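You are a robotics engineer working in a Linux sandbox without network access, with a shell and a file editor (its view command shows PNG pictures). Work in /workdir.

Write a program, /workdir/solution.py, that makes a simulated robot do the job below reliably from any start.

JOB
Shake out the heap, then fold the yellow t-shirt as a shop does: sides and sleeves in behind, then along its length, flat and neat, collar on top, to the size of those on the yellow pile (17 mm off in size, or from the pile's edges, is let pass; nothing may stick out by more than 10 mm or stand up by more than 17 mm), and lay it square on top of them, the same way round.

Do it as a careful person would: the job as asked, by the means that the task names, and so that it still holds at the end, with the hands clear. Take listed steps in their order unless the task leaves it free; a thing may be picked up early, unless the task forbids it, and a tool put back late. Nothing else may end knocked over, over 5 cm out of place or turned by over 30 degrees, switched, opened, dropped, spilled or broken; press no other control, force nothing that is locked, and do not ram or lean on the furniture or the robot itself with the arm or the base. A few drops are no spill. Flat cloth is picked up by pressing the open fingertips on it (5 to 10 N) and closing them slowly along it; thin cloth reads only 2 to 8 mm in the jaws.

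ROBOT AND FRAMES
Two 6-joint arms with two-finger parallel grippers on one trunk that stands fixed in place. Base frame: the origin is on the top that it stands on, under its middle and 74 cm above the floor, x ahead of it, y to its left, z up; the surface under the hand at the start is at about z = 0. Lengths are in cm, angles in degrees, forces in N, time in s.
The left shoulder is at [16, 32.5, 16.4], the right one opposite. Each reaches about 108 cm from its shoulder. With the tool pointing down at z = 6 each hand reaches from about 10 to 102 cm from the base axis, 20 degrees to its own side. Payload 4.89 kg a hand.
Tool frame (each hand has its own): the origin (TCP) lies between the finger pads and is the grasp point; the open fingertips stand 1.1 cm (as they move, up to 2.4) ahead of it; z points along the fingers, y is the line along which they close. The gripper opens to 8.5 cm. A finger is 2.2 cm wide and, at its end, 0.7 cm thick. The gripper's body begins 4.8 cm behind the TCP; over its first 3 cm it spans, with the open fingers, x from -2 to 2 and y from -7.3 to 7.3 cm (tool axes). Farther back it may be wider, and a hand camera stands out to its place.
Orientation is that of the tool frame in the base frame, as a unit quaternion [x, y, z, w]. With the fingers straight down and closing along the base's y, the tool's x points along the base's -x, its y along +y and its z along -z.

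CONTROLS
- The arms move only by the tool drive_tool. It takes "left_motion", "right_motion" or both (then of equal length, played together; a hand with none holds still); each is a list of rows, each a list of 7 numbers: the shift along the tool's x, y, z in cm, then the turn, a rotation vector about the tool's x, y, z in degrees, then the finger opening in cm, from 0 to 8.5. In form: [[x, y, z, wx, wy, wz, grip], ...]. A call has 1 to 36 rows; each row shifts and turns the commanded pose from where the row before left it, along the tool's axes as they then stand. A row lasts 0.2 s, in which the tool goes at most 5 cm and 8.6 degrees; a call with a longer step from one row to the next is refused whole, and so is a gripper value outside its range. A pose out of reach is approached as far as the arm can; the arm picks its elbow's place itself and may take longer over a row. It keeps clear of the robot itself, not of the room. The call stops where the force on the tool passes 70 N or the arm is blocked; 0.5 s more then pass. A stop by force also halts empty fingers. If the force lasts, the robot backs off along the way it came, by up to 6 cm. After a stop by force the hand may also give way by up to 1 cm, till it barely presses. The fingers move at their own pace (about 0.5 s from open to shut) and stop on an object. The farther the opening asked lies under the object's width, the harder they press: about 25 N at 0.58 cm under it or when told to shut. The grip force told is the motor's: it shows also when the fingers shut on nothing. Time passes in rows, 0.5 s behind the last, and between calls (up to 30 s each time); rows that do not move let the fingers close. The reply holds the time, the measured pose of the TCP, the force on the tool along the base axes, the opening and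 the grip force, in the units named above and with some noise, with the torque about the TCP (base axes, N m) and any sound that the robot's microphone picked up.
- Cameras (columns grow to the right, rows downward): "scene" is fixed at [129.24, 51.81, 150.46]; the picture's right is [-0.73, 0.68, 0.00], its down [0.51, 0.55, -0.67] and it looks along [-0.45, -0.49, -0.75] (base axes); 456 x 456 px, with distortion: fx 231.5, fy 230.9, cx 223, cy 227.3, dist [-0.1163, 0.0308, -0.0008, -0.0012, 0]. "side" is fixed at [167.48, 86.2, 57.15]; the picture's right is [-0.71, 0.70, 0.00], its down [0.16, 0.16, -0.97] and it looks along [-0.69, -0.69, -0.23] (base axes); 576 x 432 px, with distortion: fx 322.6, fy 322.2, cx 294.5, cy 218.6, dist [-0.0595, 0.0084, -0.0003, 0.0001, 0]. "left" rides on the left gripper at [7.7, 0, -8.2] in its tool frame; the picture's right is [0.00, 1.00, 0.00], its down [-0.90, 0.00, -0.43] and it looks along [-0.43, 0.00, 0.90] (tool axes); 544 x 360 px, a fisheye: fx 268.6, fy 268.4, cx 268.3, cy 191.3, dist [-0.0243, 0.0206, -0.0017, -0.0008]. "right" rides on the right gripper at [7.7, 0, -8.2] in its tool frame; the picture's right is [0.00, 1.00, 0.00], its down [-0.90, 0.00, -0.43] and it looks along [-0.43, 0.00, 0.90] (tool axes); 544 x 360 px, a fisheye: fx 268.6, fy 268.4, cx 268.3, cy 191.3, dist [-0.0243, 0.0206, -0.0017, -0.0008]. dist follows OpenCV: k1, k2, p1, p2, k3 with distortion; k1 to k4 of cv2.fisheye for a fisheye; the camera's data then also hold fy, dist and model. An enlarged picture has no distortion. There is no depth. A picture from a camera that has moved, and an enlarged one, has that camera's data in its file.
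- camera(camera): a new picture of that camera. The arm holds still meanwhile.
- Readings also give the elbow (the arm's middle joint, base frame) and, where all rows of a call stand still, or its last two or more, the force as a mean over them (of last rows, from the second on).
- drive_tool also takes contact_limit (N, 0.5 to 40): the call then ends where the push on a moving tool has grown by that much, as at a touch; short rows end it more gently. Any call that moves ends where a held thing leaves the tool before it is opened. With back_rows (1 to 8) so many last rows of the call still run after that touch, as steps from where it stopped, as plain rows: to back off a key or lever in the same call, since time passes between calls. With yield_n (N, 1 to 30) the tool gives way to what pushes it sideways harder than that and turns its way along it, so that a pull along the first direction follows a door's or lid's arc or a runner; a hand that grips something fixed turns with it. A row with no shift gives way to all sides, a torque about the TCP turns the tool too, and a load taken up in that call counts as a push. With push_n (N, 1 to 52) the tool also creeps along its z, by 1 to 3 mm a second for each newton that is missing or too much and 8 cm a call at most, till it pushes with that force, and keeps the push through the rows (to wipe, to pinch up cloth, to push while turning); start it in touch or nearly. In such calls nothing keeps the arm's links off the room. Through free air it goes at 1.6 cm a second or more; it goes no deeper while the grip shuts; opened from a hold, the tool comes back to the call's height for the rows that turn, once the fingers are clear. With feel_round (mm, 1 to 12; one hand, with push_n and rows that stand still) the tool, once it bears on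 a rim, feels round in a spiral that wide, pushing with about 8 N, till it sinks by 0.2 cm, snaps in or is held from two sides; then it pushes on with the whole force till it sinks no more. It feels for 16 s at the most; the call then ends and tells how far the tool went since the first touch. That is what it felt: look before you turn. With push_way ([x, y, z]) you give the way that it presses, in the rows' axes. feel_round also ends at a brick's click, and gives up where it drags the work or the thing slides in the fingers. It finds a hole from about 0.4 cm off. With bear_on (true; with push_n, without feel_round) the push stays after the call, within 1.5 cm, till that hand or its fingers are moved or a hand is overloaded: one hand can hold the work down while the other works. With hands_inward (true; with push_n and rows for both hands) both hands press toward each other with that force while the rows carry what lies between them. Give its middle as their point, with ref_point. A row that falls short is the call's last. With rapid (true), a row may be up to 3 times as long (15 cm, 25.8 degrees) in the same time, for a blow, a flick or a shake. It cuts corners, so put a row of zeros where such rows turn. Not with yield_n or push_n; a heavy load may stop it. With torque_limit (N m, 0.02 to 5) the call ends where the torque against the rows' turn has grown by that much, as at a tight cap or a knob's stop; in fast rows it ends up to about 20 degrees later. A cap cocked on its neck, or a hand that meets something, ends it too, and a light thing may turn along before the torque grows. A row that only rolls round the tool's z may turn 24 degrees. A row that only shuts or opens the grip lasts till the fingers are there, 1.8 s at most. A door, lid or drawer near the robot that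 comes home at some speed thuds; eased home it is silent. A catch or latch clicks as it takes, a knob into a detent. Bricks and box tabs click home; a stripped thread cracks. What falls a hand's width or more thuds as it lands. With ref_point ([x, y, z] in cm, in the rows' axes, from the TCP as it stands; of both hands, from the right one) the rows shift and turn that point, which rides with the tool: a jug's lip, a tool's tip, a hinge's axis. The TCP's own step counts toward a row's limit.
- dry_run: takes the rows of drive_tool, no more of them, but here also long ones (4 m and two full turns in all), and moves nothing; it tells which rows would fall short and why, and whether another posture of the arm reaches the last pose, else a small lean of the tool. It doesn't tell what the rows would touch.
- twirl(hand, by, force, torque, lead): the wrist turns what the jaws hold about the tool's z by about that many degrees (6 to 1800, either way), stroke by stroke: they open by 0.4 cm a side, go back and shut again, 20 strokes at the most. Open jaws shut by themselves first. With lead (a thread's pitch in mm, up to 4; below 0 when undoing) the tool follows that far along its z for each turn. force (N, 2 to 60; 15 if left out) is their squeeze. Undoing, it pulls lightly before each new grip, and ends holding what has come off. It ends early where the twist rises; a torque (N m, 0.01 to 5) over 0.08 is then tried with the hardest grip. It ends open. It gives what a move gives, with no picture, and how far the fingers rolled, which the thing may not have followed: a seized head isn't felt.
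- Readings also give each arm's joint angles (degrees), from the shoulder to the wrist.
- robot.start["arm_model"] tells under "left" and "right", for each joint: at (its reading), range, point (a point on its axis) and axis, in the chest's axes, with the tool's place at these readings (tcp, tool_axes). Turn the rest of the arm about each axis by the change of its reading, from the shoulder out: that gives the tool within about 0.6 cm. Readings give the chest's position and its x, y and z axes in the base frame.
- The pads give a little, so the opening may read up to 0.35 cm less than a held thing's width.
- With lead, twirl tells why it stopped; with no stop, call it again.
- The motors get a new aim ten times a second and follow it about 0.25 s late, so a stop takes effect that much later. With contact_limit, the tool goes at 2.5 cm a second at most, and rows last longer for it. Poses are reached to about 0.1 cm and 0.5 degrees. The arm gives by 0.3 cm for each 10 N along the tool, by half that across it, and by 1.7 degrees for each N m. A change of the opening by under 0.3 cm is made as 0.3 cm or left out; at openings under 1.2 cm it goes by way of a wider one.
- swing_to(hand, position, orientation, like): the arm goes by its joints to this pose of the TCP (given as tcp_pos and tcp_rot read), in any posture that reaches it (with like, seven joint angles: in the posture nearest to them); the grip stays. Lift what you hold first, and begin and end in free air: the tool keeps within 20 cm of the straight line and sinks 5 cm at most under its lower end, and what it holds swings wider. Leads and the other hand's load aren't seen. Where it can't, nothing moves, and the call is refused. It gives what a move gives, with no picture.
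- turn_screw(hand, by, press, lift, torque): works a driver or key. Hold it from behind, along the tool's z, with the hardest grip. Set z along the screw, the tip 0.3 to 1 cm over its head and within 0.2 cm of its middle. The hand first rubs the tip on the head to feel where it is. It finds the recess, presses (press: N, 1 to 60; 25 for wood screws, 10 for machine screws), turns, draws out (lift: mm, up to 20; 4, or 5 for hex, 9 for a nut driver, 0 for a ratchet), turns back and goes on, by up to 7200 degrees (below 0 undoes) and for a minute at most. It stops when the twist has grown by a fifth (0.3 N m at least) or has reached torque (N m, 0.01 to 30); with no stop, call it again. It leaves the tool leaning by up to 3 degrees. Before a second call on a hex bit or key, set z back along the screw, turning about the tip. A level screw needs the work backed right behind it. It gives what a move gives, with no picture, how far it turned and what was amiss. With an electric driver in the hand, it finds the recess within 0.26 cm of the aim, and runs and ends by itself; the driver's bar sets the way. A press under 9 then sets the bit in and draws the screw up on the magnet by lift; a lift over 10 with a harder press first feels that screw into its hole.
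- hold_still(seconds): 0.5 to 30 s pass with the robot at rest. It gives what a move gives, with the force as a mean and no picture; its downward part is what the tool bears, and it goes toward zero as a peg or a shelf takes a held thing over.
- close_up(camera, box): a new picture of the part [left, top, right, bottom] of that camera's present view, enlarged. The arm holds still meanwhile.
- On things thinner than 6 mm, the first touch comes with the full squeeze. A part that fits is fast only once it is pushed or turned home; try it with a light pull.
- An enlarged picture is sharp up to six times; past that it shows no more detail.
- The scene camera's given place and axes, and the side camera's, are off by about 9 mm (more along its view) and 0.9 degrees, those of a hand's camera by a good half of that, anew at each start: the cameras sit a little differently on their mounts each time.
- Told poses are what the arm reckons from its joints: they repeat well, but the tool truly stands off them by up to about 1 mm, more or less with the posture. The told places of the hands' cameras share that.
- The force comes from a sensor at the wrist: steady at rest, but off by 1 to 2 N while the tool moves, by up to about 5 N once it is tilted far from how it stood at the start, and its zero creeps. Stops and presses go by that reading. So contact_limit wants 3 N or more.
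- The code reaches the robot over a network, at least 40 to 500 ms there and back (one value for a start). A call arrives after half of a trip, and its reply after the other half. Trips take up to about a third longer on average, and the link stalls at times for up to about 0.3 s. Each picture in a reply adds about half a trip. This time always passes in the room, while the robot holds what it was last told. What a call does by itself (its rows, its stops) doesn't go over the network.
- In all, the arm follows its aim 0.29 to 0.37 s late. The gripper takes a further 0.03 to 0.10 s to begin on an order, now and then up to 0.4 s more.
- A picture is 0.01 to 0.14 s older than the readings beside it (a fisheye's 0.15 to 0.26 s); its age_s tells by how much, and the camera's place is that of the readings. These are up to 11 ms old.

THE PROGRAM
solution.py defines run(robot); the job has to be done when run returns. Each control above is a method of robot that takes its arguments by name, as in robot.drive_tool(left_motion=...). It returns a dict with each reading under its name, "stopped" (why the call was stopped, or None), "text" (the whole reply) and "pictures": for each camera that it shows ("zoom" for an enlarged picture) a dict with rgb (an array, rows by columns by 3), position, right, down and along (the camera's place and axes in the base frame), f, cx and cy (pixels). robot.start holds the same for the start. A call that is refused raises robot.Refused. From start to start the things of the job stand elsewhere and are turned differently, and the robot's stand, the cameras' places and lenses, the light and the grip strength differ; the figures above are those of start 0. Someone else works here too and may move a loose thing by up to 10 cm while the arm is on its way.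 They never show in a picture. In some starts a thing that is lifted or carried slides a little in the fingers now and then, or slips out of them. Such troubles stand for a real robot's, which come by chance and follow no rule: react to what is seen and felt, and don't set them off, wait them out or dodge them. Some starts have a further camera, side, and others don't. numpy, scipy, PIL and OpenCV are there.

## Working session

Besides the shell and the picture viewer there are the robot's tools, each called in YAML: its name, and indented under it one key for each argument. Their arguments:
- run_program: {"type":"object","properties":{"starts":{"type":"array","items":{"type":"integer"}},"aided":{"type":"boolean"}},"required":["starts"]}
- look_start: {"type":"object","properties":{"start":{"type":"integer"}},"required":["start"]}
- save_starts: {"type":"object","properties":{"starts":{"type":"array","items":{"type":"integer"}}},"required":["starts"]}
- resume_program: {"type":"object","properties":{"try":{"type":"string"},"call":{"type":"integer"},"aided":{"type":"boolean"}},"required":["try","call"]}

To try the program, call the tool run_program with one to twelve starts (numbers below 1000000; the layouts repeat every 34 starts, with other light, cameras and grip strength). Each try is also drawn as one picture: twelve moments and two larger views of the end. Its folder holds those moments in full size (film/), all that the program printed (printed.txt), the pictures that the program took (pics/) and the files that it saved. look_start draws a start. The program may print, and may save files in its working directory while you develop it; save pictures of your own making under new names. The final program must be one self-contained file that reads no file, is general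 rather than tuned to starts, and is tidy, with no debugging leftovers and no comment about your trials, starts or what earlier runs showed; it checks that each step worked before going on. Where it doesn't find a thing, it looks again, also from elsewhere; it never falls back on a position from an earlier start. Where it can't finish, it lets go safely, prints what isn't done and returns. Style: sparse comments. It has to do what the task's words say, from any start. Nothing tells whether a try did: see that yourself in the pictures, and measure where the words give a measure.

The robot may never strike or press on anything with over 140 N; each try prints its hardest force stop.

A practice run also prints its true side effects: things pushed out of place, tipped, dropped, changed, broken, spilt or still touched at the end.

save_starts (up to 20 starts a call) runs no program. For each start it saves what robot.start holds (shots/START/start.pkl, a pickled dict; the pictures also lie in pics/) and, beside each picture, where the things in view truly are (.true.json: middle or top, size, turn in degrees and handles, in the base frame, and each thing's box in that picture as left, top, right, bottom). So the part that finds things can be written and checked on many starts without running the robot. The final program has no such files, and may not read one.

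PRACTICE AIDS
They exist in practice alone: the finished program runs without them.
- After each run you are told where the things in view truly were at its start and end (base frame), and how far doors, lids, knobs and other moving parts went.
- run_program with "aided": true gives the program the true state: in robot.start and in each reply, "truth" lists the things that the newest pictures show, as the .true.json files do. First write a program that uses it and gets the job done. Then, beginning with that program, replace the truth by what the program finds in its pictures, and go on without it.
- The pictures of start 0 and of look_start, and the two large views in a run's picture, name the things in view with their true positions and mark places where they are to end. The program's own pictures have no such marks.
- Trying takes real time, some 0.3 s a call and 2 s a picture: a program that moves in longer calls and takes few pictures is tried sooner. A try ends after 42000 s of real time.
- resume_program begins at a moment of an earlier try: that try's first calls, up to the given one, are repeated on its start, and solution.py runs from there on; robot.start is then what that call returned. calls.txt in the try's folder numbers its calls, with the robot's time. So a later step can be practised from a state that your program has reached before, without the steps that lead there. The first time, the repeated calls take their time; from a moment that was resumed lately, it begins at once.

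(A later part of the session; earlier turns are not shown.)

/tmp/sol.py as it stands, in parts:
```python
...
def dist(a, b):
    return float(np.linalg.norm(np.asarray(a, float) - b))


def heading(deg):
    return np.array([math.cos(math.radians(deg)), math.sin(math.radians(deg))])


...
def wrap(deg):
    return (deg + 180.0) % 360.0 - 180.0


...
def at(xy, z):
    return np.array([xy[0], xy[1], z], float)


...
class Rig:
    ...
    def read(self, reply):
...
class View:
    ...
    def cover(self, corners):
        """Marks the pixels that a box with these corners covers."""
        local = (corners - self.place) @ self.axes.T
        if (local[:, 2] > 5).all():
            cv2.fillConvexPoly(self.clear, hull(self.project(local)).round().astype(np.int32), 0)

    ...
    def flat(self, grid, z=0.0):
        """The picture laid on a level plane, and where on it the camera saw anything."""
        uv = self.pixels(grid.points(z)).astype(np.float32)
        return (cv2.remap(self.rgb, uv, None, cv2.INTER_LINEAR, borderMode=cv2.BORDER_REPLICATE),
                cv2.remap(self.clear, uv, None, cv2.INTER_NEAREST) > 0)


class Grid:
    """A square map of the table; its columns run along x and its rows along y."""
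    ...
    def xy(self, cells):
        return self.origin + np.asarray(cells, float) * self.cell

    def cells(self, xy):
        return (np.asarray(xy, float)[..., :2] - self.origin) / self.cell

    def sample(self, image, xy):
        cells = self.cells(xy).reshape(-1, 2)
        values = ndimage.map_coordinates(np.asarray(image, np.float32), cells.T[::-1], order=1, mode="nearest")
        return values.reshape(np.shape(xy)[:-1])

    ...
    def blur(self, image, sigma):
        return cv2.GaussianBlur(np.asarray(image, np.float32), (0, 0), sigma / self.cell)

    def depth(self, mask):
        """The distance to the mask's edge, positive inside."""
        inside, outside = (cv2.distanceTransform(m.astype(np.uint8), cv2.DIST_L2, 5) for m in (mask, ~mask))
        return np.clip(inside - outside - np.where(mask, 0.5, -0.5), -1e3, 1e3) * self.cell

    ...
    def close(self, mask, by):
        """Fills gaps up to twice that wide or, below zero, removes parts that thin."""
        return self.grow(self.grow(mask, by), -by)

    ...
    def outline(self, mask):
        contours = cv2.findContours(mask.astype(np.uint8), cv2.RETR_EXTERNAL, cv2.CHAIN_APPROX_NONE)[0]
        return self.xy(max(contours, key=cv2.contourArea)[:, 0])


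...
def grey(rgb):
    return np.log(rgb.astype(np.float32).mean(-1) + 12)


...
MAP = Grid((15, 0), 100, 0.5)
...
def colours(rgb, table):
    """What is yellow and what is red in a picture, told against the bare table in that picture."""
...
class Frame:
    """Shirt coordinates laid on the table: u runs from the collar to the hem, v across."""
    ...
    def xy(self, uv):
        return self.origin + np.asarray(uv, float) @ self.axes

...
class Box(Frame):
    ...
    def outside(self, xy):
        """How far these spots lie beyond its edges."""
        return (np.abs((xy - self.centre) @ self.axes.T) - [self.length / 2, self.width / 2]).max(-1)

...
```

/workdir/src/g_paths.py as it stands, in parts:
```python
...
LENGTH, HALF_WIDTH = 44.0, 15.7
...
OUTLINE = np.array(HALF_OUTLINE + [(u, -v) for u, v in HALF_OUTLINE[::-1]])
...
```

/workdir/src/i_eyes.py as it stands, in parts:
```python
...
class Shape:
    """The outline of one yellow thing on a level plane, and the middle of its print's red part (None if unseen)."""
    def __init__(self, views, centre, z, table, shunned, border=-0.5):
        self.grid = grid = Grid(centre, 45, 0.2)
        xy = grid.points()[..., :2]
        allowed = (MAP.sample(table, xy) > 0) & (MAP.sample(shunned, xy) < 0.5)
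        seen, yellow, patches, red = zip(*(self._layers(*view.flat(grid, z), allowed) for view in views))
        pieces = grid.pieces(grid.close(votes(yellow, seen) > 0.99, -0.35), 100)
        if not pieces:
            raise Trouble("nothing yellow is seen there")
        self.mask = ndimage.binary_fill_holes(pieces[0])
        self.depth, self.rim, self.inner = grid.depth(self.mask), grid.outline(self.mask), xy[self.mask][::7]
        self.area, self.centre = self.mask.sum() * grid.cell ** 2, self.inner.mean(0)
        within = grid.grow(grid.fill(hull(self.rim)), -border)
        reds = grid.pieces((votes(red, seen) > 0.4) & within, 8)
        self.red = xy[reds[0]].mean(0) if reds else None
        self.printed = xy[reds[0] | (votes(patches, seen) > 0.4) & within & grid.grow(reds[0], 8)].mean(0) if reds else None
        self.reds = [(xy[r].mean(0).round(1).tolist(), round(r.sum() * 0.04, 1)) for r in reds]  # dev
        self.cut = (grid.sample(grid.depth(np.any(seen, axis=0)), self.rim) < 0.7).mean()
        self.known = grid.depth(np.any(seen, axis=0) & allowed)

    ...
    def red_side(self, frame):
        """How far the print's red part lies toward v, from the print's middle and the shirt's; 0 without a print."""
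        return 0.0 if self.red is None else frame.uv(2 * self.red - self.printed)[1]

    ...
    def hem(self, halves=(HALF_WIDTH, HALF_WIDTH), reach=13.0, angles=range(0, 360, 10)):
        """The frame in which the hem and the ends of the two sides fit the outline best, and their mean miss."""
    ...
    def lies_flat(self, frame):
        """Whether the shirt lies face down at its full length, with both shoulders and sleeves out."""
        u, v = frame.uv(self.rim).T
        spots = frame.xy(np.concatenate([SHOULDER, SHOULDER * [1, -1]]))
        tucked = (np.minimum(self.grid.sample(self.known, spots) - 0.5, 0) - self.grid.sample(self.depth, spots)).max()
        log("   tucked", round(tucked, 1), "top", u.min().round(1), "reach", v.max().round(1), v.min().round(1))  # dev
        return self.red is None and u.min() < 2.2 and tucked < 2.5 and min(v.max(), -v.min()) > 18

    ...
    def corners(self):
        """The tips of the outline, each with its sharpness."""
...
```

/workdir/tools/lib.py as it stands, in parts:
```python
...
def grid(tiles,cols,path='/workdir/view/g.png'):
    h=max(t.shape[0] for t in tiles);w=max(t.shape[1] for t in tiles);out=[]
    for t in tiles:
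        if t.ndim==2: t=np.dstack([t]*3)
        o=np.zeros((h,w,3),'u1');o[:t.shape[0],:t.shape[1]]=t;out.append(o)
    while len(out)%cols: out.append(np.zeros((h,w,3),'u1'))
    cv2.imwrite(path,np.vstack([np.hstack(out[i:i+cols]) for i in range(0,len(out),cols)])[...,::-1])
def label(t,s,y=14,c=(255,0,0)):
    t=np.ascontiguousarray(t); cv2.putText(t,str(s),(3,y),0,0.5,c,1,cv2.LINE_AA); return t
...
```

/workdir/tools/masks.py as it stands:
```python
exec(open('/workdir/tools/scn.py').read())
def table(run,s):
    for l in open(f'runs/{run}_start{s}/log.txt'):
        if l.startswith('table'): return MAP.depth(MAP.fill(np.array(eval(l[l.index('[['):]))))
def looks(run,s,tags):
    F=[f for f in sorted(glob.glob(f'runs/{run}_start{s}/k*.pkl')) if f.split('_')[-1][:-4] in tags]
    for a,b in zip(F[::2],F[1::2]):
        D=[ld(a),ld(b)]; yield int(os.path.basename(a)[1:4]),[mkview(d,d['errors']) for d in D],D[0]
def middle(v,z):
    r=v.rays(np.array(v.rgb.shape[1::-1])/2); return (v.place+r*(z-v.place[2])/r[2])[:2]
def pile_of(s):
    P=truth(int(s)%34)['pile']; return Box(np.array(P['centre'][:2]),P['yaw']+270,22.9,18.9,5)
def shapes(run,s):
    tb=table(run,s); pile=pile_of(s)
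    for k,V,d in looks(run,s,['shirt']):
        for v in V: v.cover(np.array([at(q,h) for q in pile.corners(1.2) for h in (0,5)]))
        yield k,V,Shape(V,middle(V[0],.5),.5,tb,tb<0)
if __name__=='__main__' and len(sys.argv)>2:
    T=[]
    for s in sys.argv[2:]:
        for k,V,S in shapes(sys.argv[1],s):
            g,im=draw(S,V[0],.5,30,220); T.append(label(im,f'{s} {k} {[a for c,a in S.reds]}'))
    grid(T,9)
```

View /workdir/view/g.png

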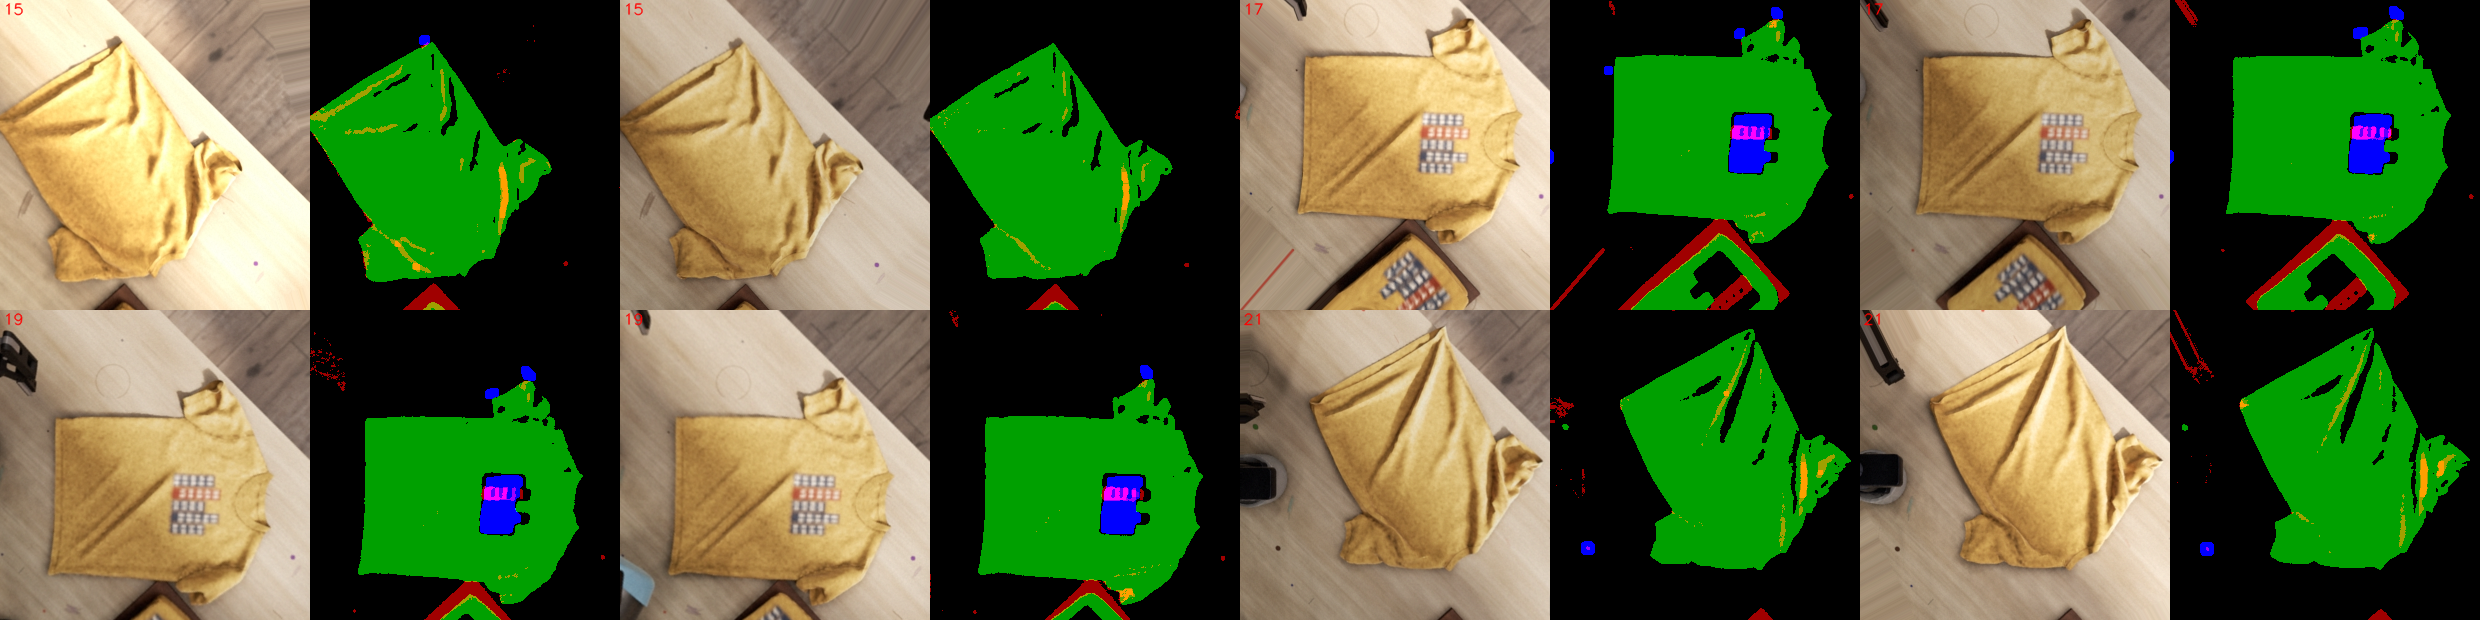

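```bash
cd /workdir; export OMP_NUM_THREADS=1; cat /tmp/laid.py; cat > /tmp/hang.py <<'E'
import sys; ARGS=sys.argv[1:]; sys.argv=sys.argv[:1]
exec(open('/workdir/tools/masks.py').read())
log=lambda *a:None
rows=[]
for run in ARGS:
  for d in sorted(glob.glob(f'runs/{run}_start*')):
    s=d.split('start')[1]; P=pile_of(s); L=open(d+'/log.txt').read().split('\n'); tb=table(run,s)
    lay=None; want=[]
    for l in L:
        m=re.match(r'plan hem \S+ \(.*?\) lay \[\s*(\S+)\s+(\S+?)\s*\] (\S+) (\S+)',l)
        if m: lay=(np.array([float(m[1]),float(m[2])]),float(m[3]),int(m[4]))
        if l.startswith('plan tips') or l.startswith('plan line'): lay=None
        m=re.match(r'\s+(\d+) shirt',l)
        if m and lay is not None: want.append((int(m[1]),lay)); lay=None
    if not want: continue
    W=dict(want)
    for k,V,dd in looks(run,s,['shirt']):
        if k not in W: continue
        end,ang,side=W[k]; F=Frame(end-41.2*heading(ang),ang)
        line=F.xy([(-6,v) for v in np.linspace(-16,16,17)])
        cl=P.outside(line).min(); ed=MAP.sample(tb,line).min()
        t=[t for t in dd.get('truth') or [] if t['name']=='yellow t-shirt']
        class GG(Grid):
            def points(self,z=0.0):
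                uv=Grid.points(self)[...,:2]; return np.dstack([F.xy(uv),z+0*uv[...,0]])
        im=V[0].flat(GG((18,0),32,0.36),.5)[0]
        rows.append((cl,label(label(im.copy(),f'{run[1:]}/{s} {cl:.0f} e{ed:.0f}'),f'{end[0]:.0f},{end[1]:.0f} {ang:.0f} {side} {t[0]["lies_open"] if t else ""}',172)))
rows.sort(key=lambda r:r[0]); print(len(rows))
grid([r[1] for r in rows],11)
E
python3 /tmp/hang.py 017 018
```

```text
import sys; ARGS=sys.argv[1:]; sys.argv=sys.argv[:1]
exec(open('/workdir/tools/masks.py').read())
run=ARGS[0]; T=[]
for s in ARGS[1:]:
    P=pile_of(s); t=open(f'runs/{run}_start{s}/log.txt').read()
    i=t.rindex('\nstack'); print('==',s); print('\n'.join(l[:260] for l in t[i+1:].split('\n')[:6] if not l.startswith(' ')))
    for f in sorted(glob.glob(f'runs/{run}_start{s}/k*side-*.pkl')):
        d=ld(f); tt=[x for x in d['truth'] if x['name']=='yellow t-shirt']
        if 'hemfold' in f: continue
        im=d['pic']['rgb']; T.append(label(cv2.resize(im,(320,int(320*im.shape[0]/im.shape[1])))[:320],s+' '+f.split('side-')[1][:-4]))
        if tt: x=tt[0]; print('  ',f.split('side-')[1][:-4],'centre',P.uv(x['centre'][:2]).round(1),'corners',P.uv(np.array(x['corners'])[:,:2]).round(1).tolist(),'neck',P.uv(x['neck'][:2]).round(1))
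grid(T,6)
38
```

View /workdir/view/g.png

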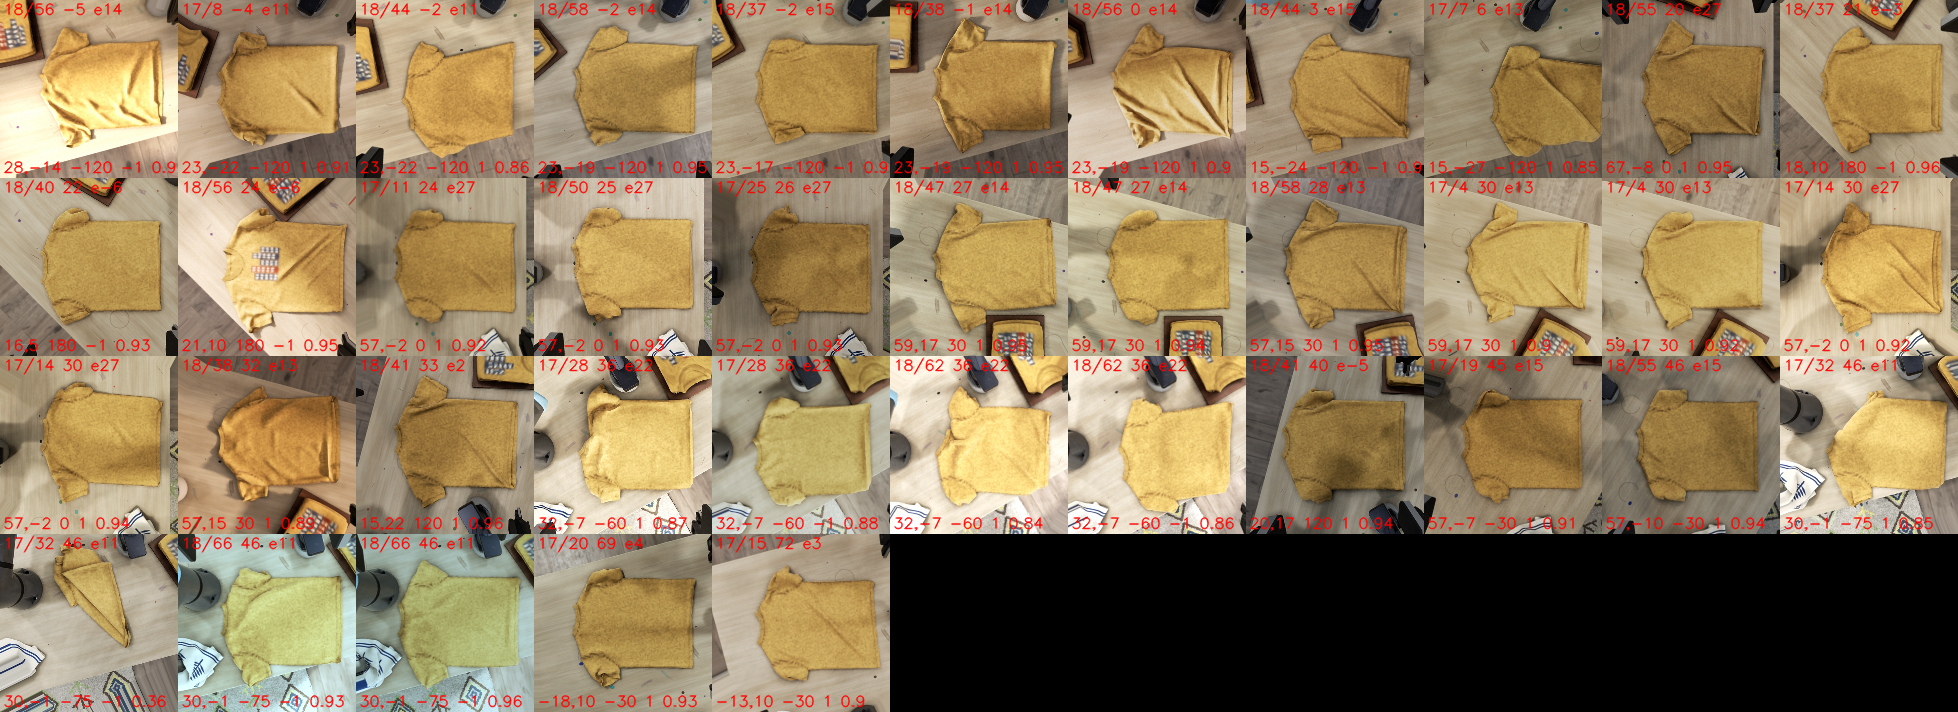

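```bash
cd /workdir; export OMP_NUM_THREADS=1; cat > /tmp/redreg.py <<'E'
import sys; ARGS=sys.argv[1:]; sys.argv=sys.argv[:1]
exec(open('/workdir/tools/masks.py').read())
log=lambda *a:None
Old=Shape
class New(Old):
    def _layers(self, rgb, seen, allowed):
        grid = self.grid
        yellow, red = colours(rgb, seen & allowed)
        yellow = grid.close(yellow & seen & allowed, 0.3)
        shade = grey(rgb)
        busy = (grid.blur((shade - grid.blur(shade, 0.5)) ** 2, 0.6) > 0.075 ** 2) & seen & allowed & ~yellow
        patches, red = (grid.close(grid.close(layer, 0.4), -thin) for layer, thin in ((busy, 0.9), (busy & red, 0.5)))
        return seen, ndimage.binary_fill_holes(yellow), patches, red
for run in ARGS:
  for d in sorted(glob.glob(f'runs/{run}_start*')):
    s=d.split('start')[1]
    try: tb=table(run,s); pile=pile_of(s)
    except Exception as e: continue
    if tb is None: continue
    for tag in ('shirt','pile','final'):
      for k,V,dd in looks(run,s,[tag]):
        try:
            if tag=='shirt':
                for v in V: v.cover(np.array([at(q,h) for q in pile.corners(1.2) for h in (0,5)]))
                A=(V,middle(V[0],.5),.5,tb,tb<0)
            else:
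                c=middle(V[0],5); A=(V,c,4.2 if tag=='pile' else 5.6,tb,np.linalg.norm(MAP.points()[...,:2]-c,axis=-1)>19,2.0)
            a,b=Old(*A),New(*A)
        except Trouble: continue
        if a.reds or b.reds:
            print(run,s,k,tag,[r[1] for r in a.reds],[r[1] for r in b.reds],'shift %.2f'%dist(a.red,b.red) if a.reds and b.reds else 'DIFF',flush=True)
E
(python3 /tmp/redreg.py 018 016 013 > /tmp/red_a.txt 2>&1 &) ; python3 /tmp/redreg.py 017 014 012 > /tmp/red_b.txt 2>&1; sleep 20; cat /tmp/red_a.txt /tmp/red_b.txt | sed 's/np.float64//g' | awk '{print}' | grep -c .; grep -h DIFF /tmp/red_?.txt | sed 's/np.float64//g'; sed 's/np.float64//g' /tmp/red_?.txt | grep shift | sort -k1,1 | awk '{print $NF, $0}' | sort -n | tail -12
```

```text
263
018 56 15 shirt [(13.4)] [] DIFF
018 56 21 shirt [(9.6)] [] DIFF
016 19 13 shirt [(8.1)] [] DIFF
016 2 13 shirt [(8.6)] [] DIFF
013 19 13 shirt [(8.2)] [] DIFF
013 2 13 shirt [(8.7)] [] DIFF
013 21 13 shirt [(8.9)] [] DIFF
013 21 15 shirt [(9.2)] [] DIFF
013 29 32 final [(20.1)] [] DIFF
017 32 13 shirt [(8.4)] [] DIFF
017 32 15 shirt [(8.9)] [] DIFF
0.14 018 56 9 pile [(28.9)] [(27.7)] shift 0.14
0.14 018 58 38 final [(27.0)] [(26.1)] shift 0.14
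0.14 018 66 30 final [(31.5)] [(30.6)] shift 0.14
0.14 018 66 34 final [(33.0)] [(31.9)] shift 0.14
0.15 017 14 30 pile [(28.3)] [(27.0)] shift 0.15
0.15 017 32 19 final [(26.3)] [(25.5)] shift 0.15
0.15 018 41 30 final [(43.9)] [(42.0)] shift 0.15
0.15 018 47 13 shirt [(20.7)] [(19.1)] shift 0.15
0.17 017 28 9 pile [(26.4)] [(25.3)] shift 0.17
0.17 018 62 9 pile [(25.1)] [(24.0)] shift 0.17
0.18 012 6 13 shirt [(18.7)] [(17.6)] shift 0.18
0.32 012 7 25 final [(40.4)] [(37.4)] shift 0.32
```

```bash
cd /workdir; export OMP_NUM_THREADS=1; pgrep -f redreg; cat > /tmp/redv.py <<'E'
import sys; ARGS=sys.argv[1:]; sys.argv=sys.argv[:1]
exec(open('/workdir/tools/masks.py').read())
log=lambda *a:None
T=[]
for a in ARGS:
    run,s,kk,tag=a.split(':'); tb=table(run,s)
    for k,V,d in looks(run,s,[tag]):
        if k!=int(kk): continue
        z=.5 if tag=='shirt' else 5.6
        g=Grid(middle(V[0],z),30,.2); allowed=MAP.sample(tb,g.points()[...,:2])>0
        S=Shape.__new__(Shape); S.grid=g
        v=V[0]; rgb,seen=v.flat(g,z); y,r=colours(rgb,seen&allowed); L=S._layers(rgb,seen,allowed)
        T+=[label(rgb.copy(),a),np.dstack([r*160+L[3]*95,y*160,L[2]*255]).astype('u1')]
grid(T,6)
E
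python3 /tmp/redv.py 016:19:13:shirt 016:2:13:shirt 013:21:13:shirt 013:21:15:shirt 017:32:13:shirt 017:32:15:shirt 013:29:32:final; sed 's/np.float64//g' /tmp/red_?.txt | grep shirt | awk '{print $6,$1,$2,$3}' | tr -d '[]()' | sort -n | head -40 | tr '\n' ';'
```

```text
8.6 013 16 13;9.0 018 44 15;9.1 017 7 17;10.3 018 44 23;11.0 018 44 25;11.7 018 56 19;12.3 016 0 15; 013 19 13; 013 2 13; 013 21 13; 013 21 15;13.6 014 0 13;14.0 012 9 13;14.1 014 10 13;14.4 012 14 13;14.4 013 29 13;15.0 013 9 13;15.4 018 50 13;15.5 014 29 13;15.7 014 10 15;15.9 017 7 15; 016 19 13; 016 2 13;16.0 016 1 13;16.1 014 7 13;16.6 018 38 13;16.8 017 4 13; 017 32 13; 017 32 15;17.2 016 26 13;17.4 018 56 17;17.5 016 9 13;17.6 012 6 13;17.6 013 7 13;17.9 014 3 13; 018 56 15; 018 56 21;18.7 012 2 13;18.9 018 41 13;19.1 018 47 13;
```

View /workdir/view/g.png

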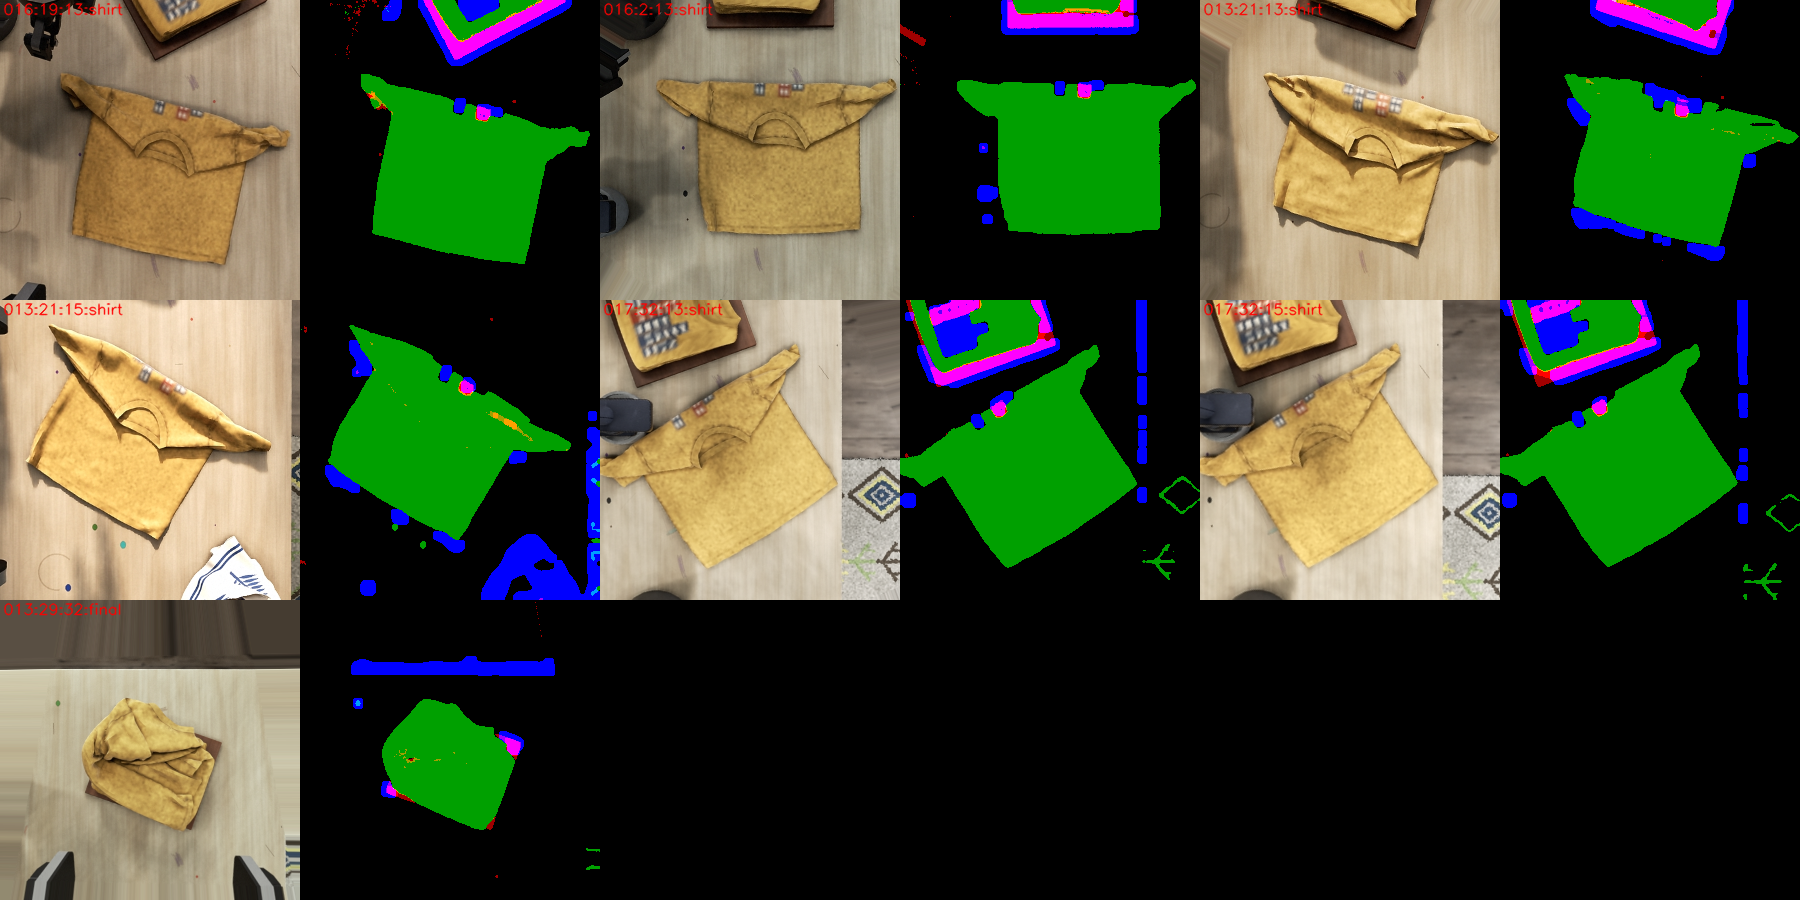

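```bash
cd /workdir; export OMP_NUM_THREADS=1; python3 - <<'E'
import re
p='/workdir/src/i_eyes.py'; t=open(p).read()
t=t.replace("""0.075 ** 2) & seen & allowed
        patches, red = (grid.close(grid.close(busy & layer, 0.4), -thin) for layer, thin in ((~yellow, 0.9), (red, 0.5)))
""","""0.075 ** 2) & seen & allowed & ~yellow
        patches, red = (grid.close(grid.close(layer, 0.4), -thin) for layer, thin in ((busy, 0.9), (busy & red, 0.5)))
""").replace("& within, 8)","& within, 2)")
open(p,'w').write(t)
E
cat > /tmp/redreg2.py <<'E'
import sys; ARGS=sys.argv[1:]; sys.argv=sys.argv[:1]
exec(open('/workdir/tools/masks.py').read())
log=lambda *a:None
out={}
for run in ARGS:
  for d in sorted(glob.glob(f'runs/{run}_start*')):
    s=d.split('start')[1]
    try: tb=table(run,s); pile=pile_of(s)
    except Exception as e: continue
    if tb is None: continue
    try:
      for k,V,S in shapes(run,s):
        if S.reds and S.reds[0][1]<13: print(run,s,k,[float(r[1]) for r in S.reds],flush=True)
        out[run,s,k]=dict(grid=(S.grid.origin,S.grid.cell,S.grid.size),mask=np.packbits(S.mask),known=np.packbits(S.known>0),red=S.red,printed=S.printed,reds=S.reds)
    except Trouble: pass
pickle.dump(out,open('/tmp/shapes_%s.pkl'%ARGS[0],'wb'))
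E
(python3 /tmp/redreg2.py 018 016 013 > /tmp/red_a.txt 2>&1 &) ; python3 /tmp/redreg2.py 017 014 012 > /tmp/red_b.txt 2>&1; while pgrep -f redreg2.py >/dev/null; do sleep 3; done; cat /tmp/red_?.txt
```

```text
018 40 13 [6.4]
018 44 15 [9.0]
018 44 23 [10.3]
018 44 25 [11.0]
018 56 19 [11.7]
018 62 13 [6.0]
018 62 15 [3.7]
016 0 15 [12.3]
016 11 13 [7.2]
016 19 13 [7.5]
016 2 13 [7.5]
016 25 13 [7.3]
016 7 15 [3.0]
013 11 13 [6.2]
013 16 13 [8.6]
013 17 13 [6.1]
013 19 13 [7.3]
013 2 13 [7.9]
013 21 13 [7.7]
013 21 15 [7.6]
017 11 13 [7.6]
017 15 17 [5.8]
017 19 15 [5.3]
017 25 13 [5.8]
017 28 13 [5.4]
017 28 15 [4.6]
017 32 13 [7.2]
017 32 15 [7.3]
017 7 17 [9.1]
017 7 19 [5.3]
017 8 19 [4.5]
017 8 21 [4.4]
014 17 13 [5.1]
014 2 13 [7.0]
014 3 15 [3.3]
```

```bash
cd /workdir; export OMP_NUM_THREADS=1; python3 /tmp/redv.py 018:44:15:shirt 018:44:23:shirt 016:7:15:shirt 017:15:17:shirt 017:19:15:shirt 017:7:17:shirt 017:7:19:shirt 017:8:19:shirt 017:8:21:shirt 014:3:15:shirt 018:62:15:shirt 013:16:13:shirt
```

```text
(no output)
```

View /workdir/view/g.png

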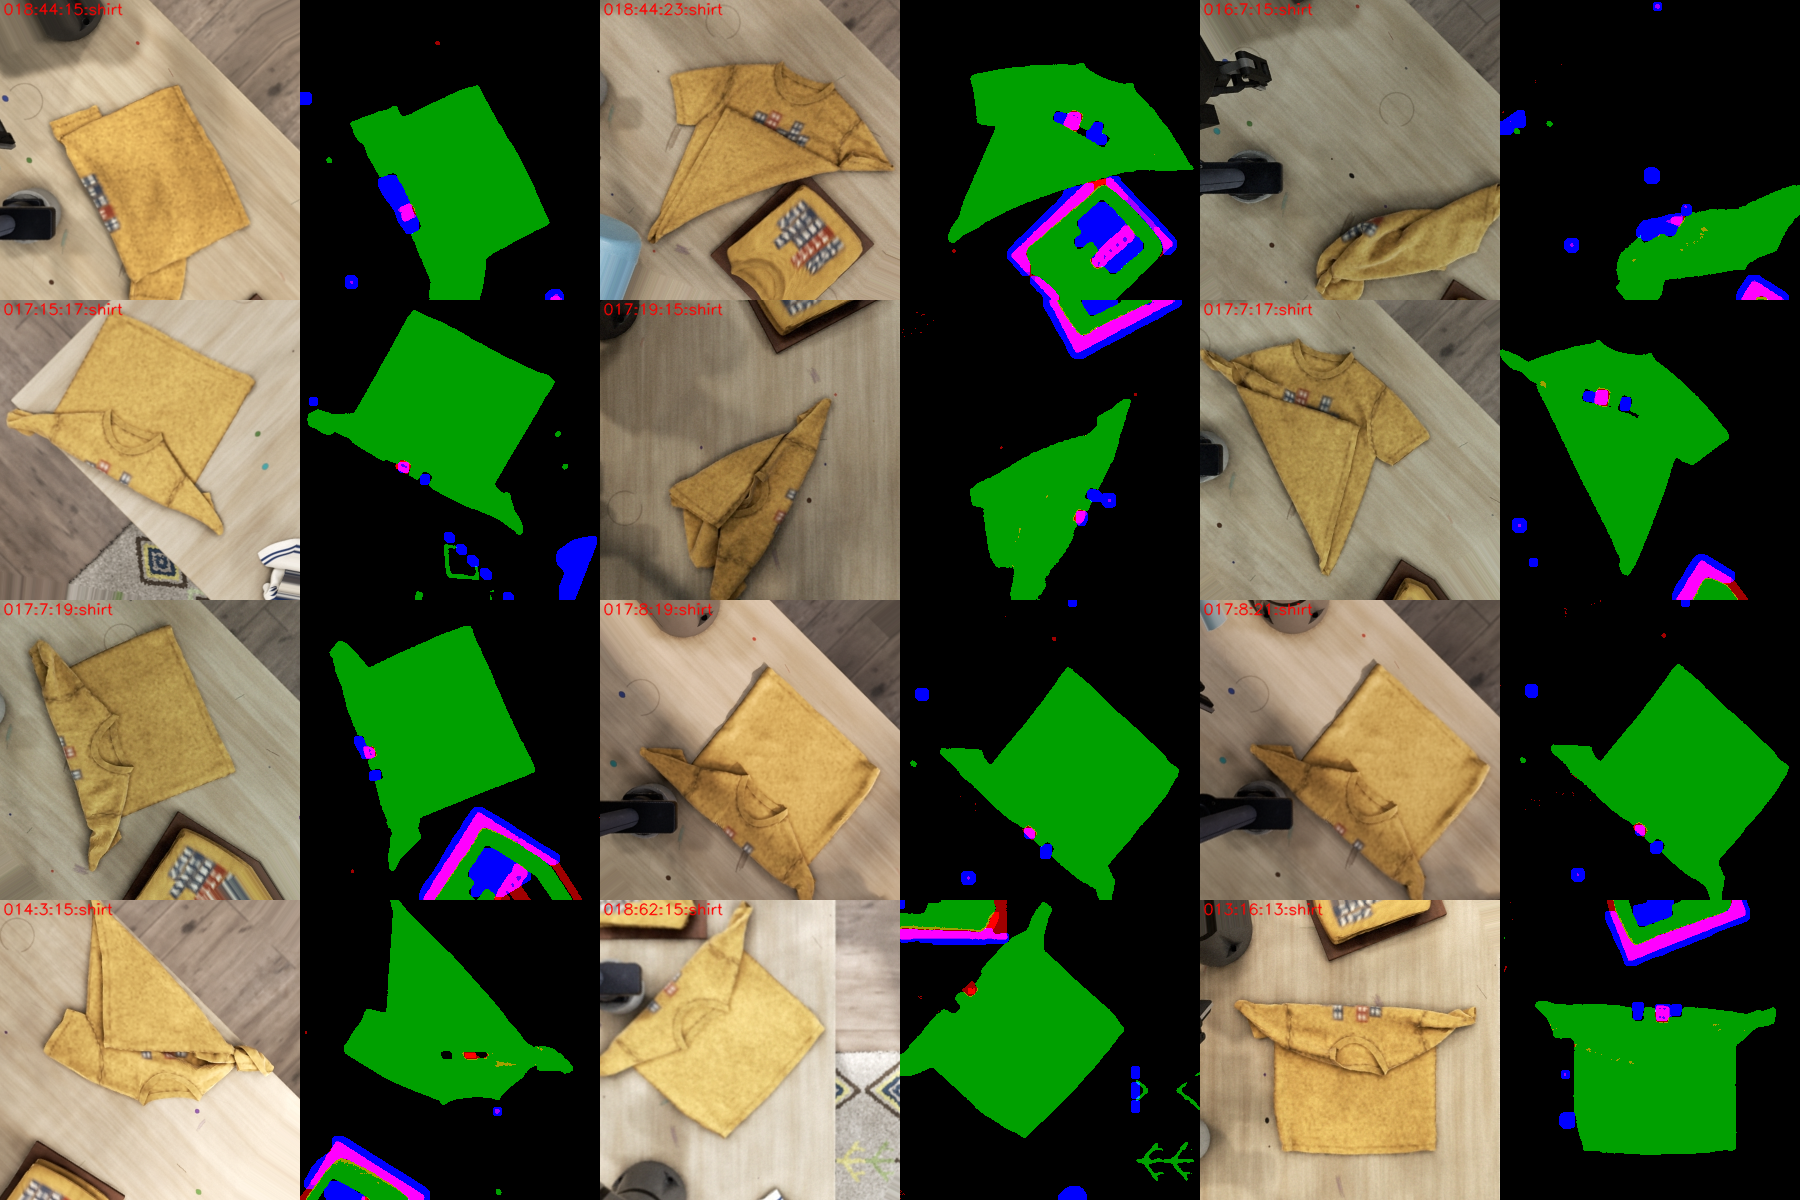

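```bash
cd /workdir; export OMP_NUM_THREADS=1; sed -i 's/& within, 2)/\& within, 5)/' src/i_eyes.py; cat > /tmp/cached.py <<'E'
import sys; ARGS=sys.argv[1:]; sys.argv=sys.argv[:1]
exec(open('/workdir/tools/masks.py').read())
log=lambda *a:None
C={**ld('/tmp/shapes_018.pkl'),**ld('/tmp/shapes_017.pkl')}
def cached(key):
    c=C[key]; S=Shape.__new__(Shape); o,cell,size=c['grid']; g=S.grid=Grid(o+45,45,0.2)
    un=lambda b:np.unpackbits(b)[:size*size].reshape(size,size)>0
    S.mask=un(c['mask']); xy=g.points()[...,:2]
    S.depth,S.rim,S.inner=g.depth(S.mask),g.outline(S.mask),xy[S.mask][::7]; S.area,S.centre=S.mask.sum()*.04,S.inner.mean(0)
    S.known=g.depth(un(c['known'])); S.reds=[r for r in c['reds'] if r[1]>=5]
    S.red,S.printed=(c['red'],c['printed']) if S.reds else (None,None); return S
E
cat > /tmp/hemreg.py <<'E'
exec(open('/tmp/cached.py').read())
def hem2(self, halves=(HALF_WIDTH, HALF_WIDTH), reach=13.0, angles=range(0, 360, 10)):
    marks = np.array([(LENGTH, v) for v in np.linspace(1.5 - halves[1], halves[0] - 1.5, 12)]
                     + [(LENGTH - u, v) for u in np.linspace(2, reach, 8) for v in (halves[0], -halves[1])])
    def misses(guess):
        spots=Frame(guess[:2], guess[2]).xy(marks - [LENGTH, 0])
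        return self.grid.sample(self.depth, spots) - 0.85*np.clip(self.grid.sample(self.known, spots), -5, 0)
    def miss(guess):
        printed = self.red is not None and (self.red - guess[:2]) @ heading(guess[2]) > -10
        return np.minimum(np.abs(misses(guess)), 2.5).mean() + printed
    guesses = []
    for angle in angles:
        u, v = Frame((0, 0), angle).uv(self.inner).T
        band = v[u > u.max() - 10]
        guesses.append([*Frame((0, 0), angle).xy((u.max() - 1, (band.min() + band.max() - halves[0] + halves[1]) / 2)), angle])
    fits = [least_squares(misses, guess, loss="cauchy", f_scale=0.5, x_scale=[1, 1, 4], diff_step=1e-3).x for guess in sorted(guesses, key=miss)[:6]]
    best = min(fits, key=miss)
    return Frame(best[:2] - LENGTH * heading(best[2]), best[2]), miss(best)
T=[]
for key in C:
    S=cached(key)
    if S.area<850: continue
    f,m=S.hem(reach=10); f2,m2=hem2(S,reach=10)
    if S.reds and S.reds[0][1]<10 and m<.85: print('   small red',key,S.reds[0][1],round(S.red_side(f),1))
    if (abs(m-m2)>.05 and min(m,m2)<.9) or (.45<m2<1.0 and S.area>1150):
        print(key,round(S.area),'%.2f %.2f'%(m,m2),'d %.1f %.1f'%(dist(f.origin,f2.origin),wrap(f.angle-f2.angle)),S.lies_flat(f2))
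        im=np.dstack([S.mask*200,S.mask*160+(S.known<0)*60,(S.known<0)*90]).astype('u1')
        for ff,c in((f,(255,0,0)),(f2,(0,255,255))): cv2.polylines(im,[S.grid.cells(ff.xy(OUTLINE)).round().astype('i4')],True,c)
        T.append(label(cv2.resize(im[50:400,50:400],(240,240),interpolation=cv2.INTER_AREA),f'{key[0]} {key[1]} {key[2]} {m:.2f} {m2:.2f}',c=(255,255,255)))
grid(T,8)
E
python3 /tmp/hemreg.py
```

```text
('018', '37', 19) 1392 0.51 0.11 d 0.5 0.4 True
('018', '38', 19) 1333 0.75 0.28 d 46.0 -155.7 False
   small red ('018', '40', 13) 6.4 -3.3
   small red ('018', '44', 15) 9.0 3.2
('018', '44', 17) 1325 0.70 0.70 d 0.0 0.0 True
('018', '47', 21) 1326 0.76 0.30 d 44.7 156.7 True
('018', '58', 19) 1371 0.75 0.29 d 44.2 -154.2 True
   small red ('018', '62', 13) 6.0 -0.6
('018', '62', 17) 1226 0.59 0.26 d 1.4 1.8 False
('018', '62', 19) 1271 0.60 0.33 d 0.4 0.4 False
('016', '0', 19) 1373 0.78 0.17 d 0.5 -0.4 True
('016', '1', 19) 1263 0.78 0.36 d 45.8 -157.3 True
   small red ('016', '11', 13) 7.2 -2.2
   small red ('016', '19', 13) 7.5 -2.4
   small red ('016', '2', 13) 7.5 -2.0
   small red ('016', '25', 13) 7.3 -2.3
('016', '26', 21) 1306 0.81 0.37 d 44.6 -155.7 True
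('016', '4', 21) 1247 0.71 0.60 d 44.8 155.4 True
('016', '4', 23) 1055 0.87 0.61 d 39.3 94.9 False
('016', '5', 19) 1302 0.77 0.40 d 46.4 163.7 True
   small red ('013', '11', 13) 6.2 -2.5
   small red ('013', '16', 13) 8.6 -2.7
   small red ('013', '17', 13) 6.1 -2.8
   small red ('013', '19', 13) 7.3 -2.4
   small red ('013', '2', 13) 7.9 -2.2
   small red ('013', '21', 13) 7.7 -3.3
   small red ('013', '21', 15) 7.6 -4.1
   small red ('017', '11', 13) 7.6 -1.9
   small red ('017', '15', 17) 5.8 -4.8
   small red ('017', '25', 13) 5.8 -2.4
   small red ('017', '28', 13) 5.4 0.3
('017', '28', 17) 1295 0.31 0.15 d 0.5 0.8 False
('017', '28', 19) 1290 0.29 0.14 d 0.3 0.6 False
('017', '28', 21) 1311 0.45 0.18 d 0.5 0.6 True
('017', '28', 23) 1032 0.77 1.00 d 34.6 91.8 False
   small red ('017', '32', 13) 7.2 -1.9
   small red ('017', '32', 15) 7.3 -1.8
('017', '32', 17) 1261 0.22 0.16 d 0.2 0.1 False
('017', '4', 19) 1333 0.76 0.22 d 44.5 154.5 True
   small red ('017', '7', 17) 9.1 -7.8
   small red ('017', '7', 19) 5.3 -0.9
('017', '7', 21) 1203 0.89 0.53 d 45.9 147.4 False
('017', '7', 23) 1208 0.87 0.48 d 47.3 -176.7 False
('017', '8', 25) 1419 0.33 0.14 d 0.0 0.1 True
('017', '8', 27) 1415 0.37 0.16 d 0.4 0.7 True
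('017', '8', 29) 1429 0.30 0.09 d 0.3 0.1 True
   small red ('014', '17', 13) 5.1 -3.2
   small red ('014', '2', 13) 7.0 -1.4
('014', '4', 15) 1320 0.28 0.19 d 0.3 0.0 False
('014', '7', 15) 1403 0.35 0.20 d 0.4 -0.6 True
('014', '7', 17) 1399 0.39 0.23 d 0.1 -0.2 True
```

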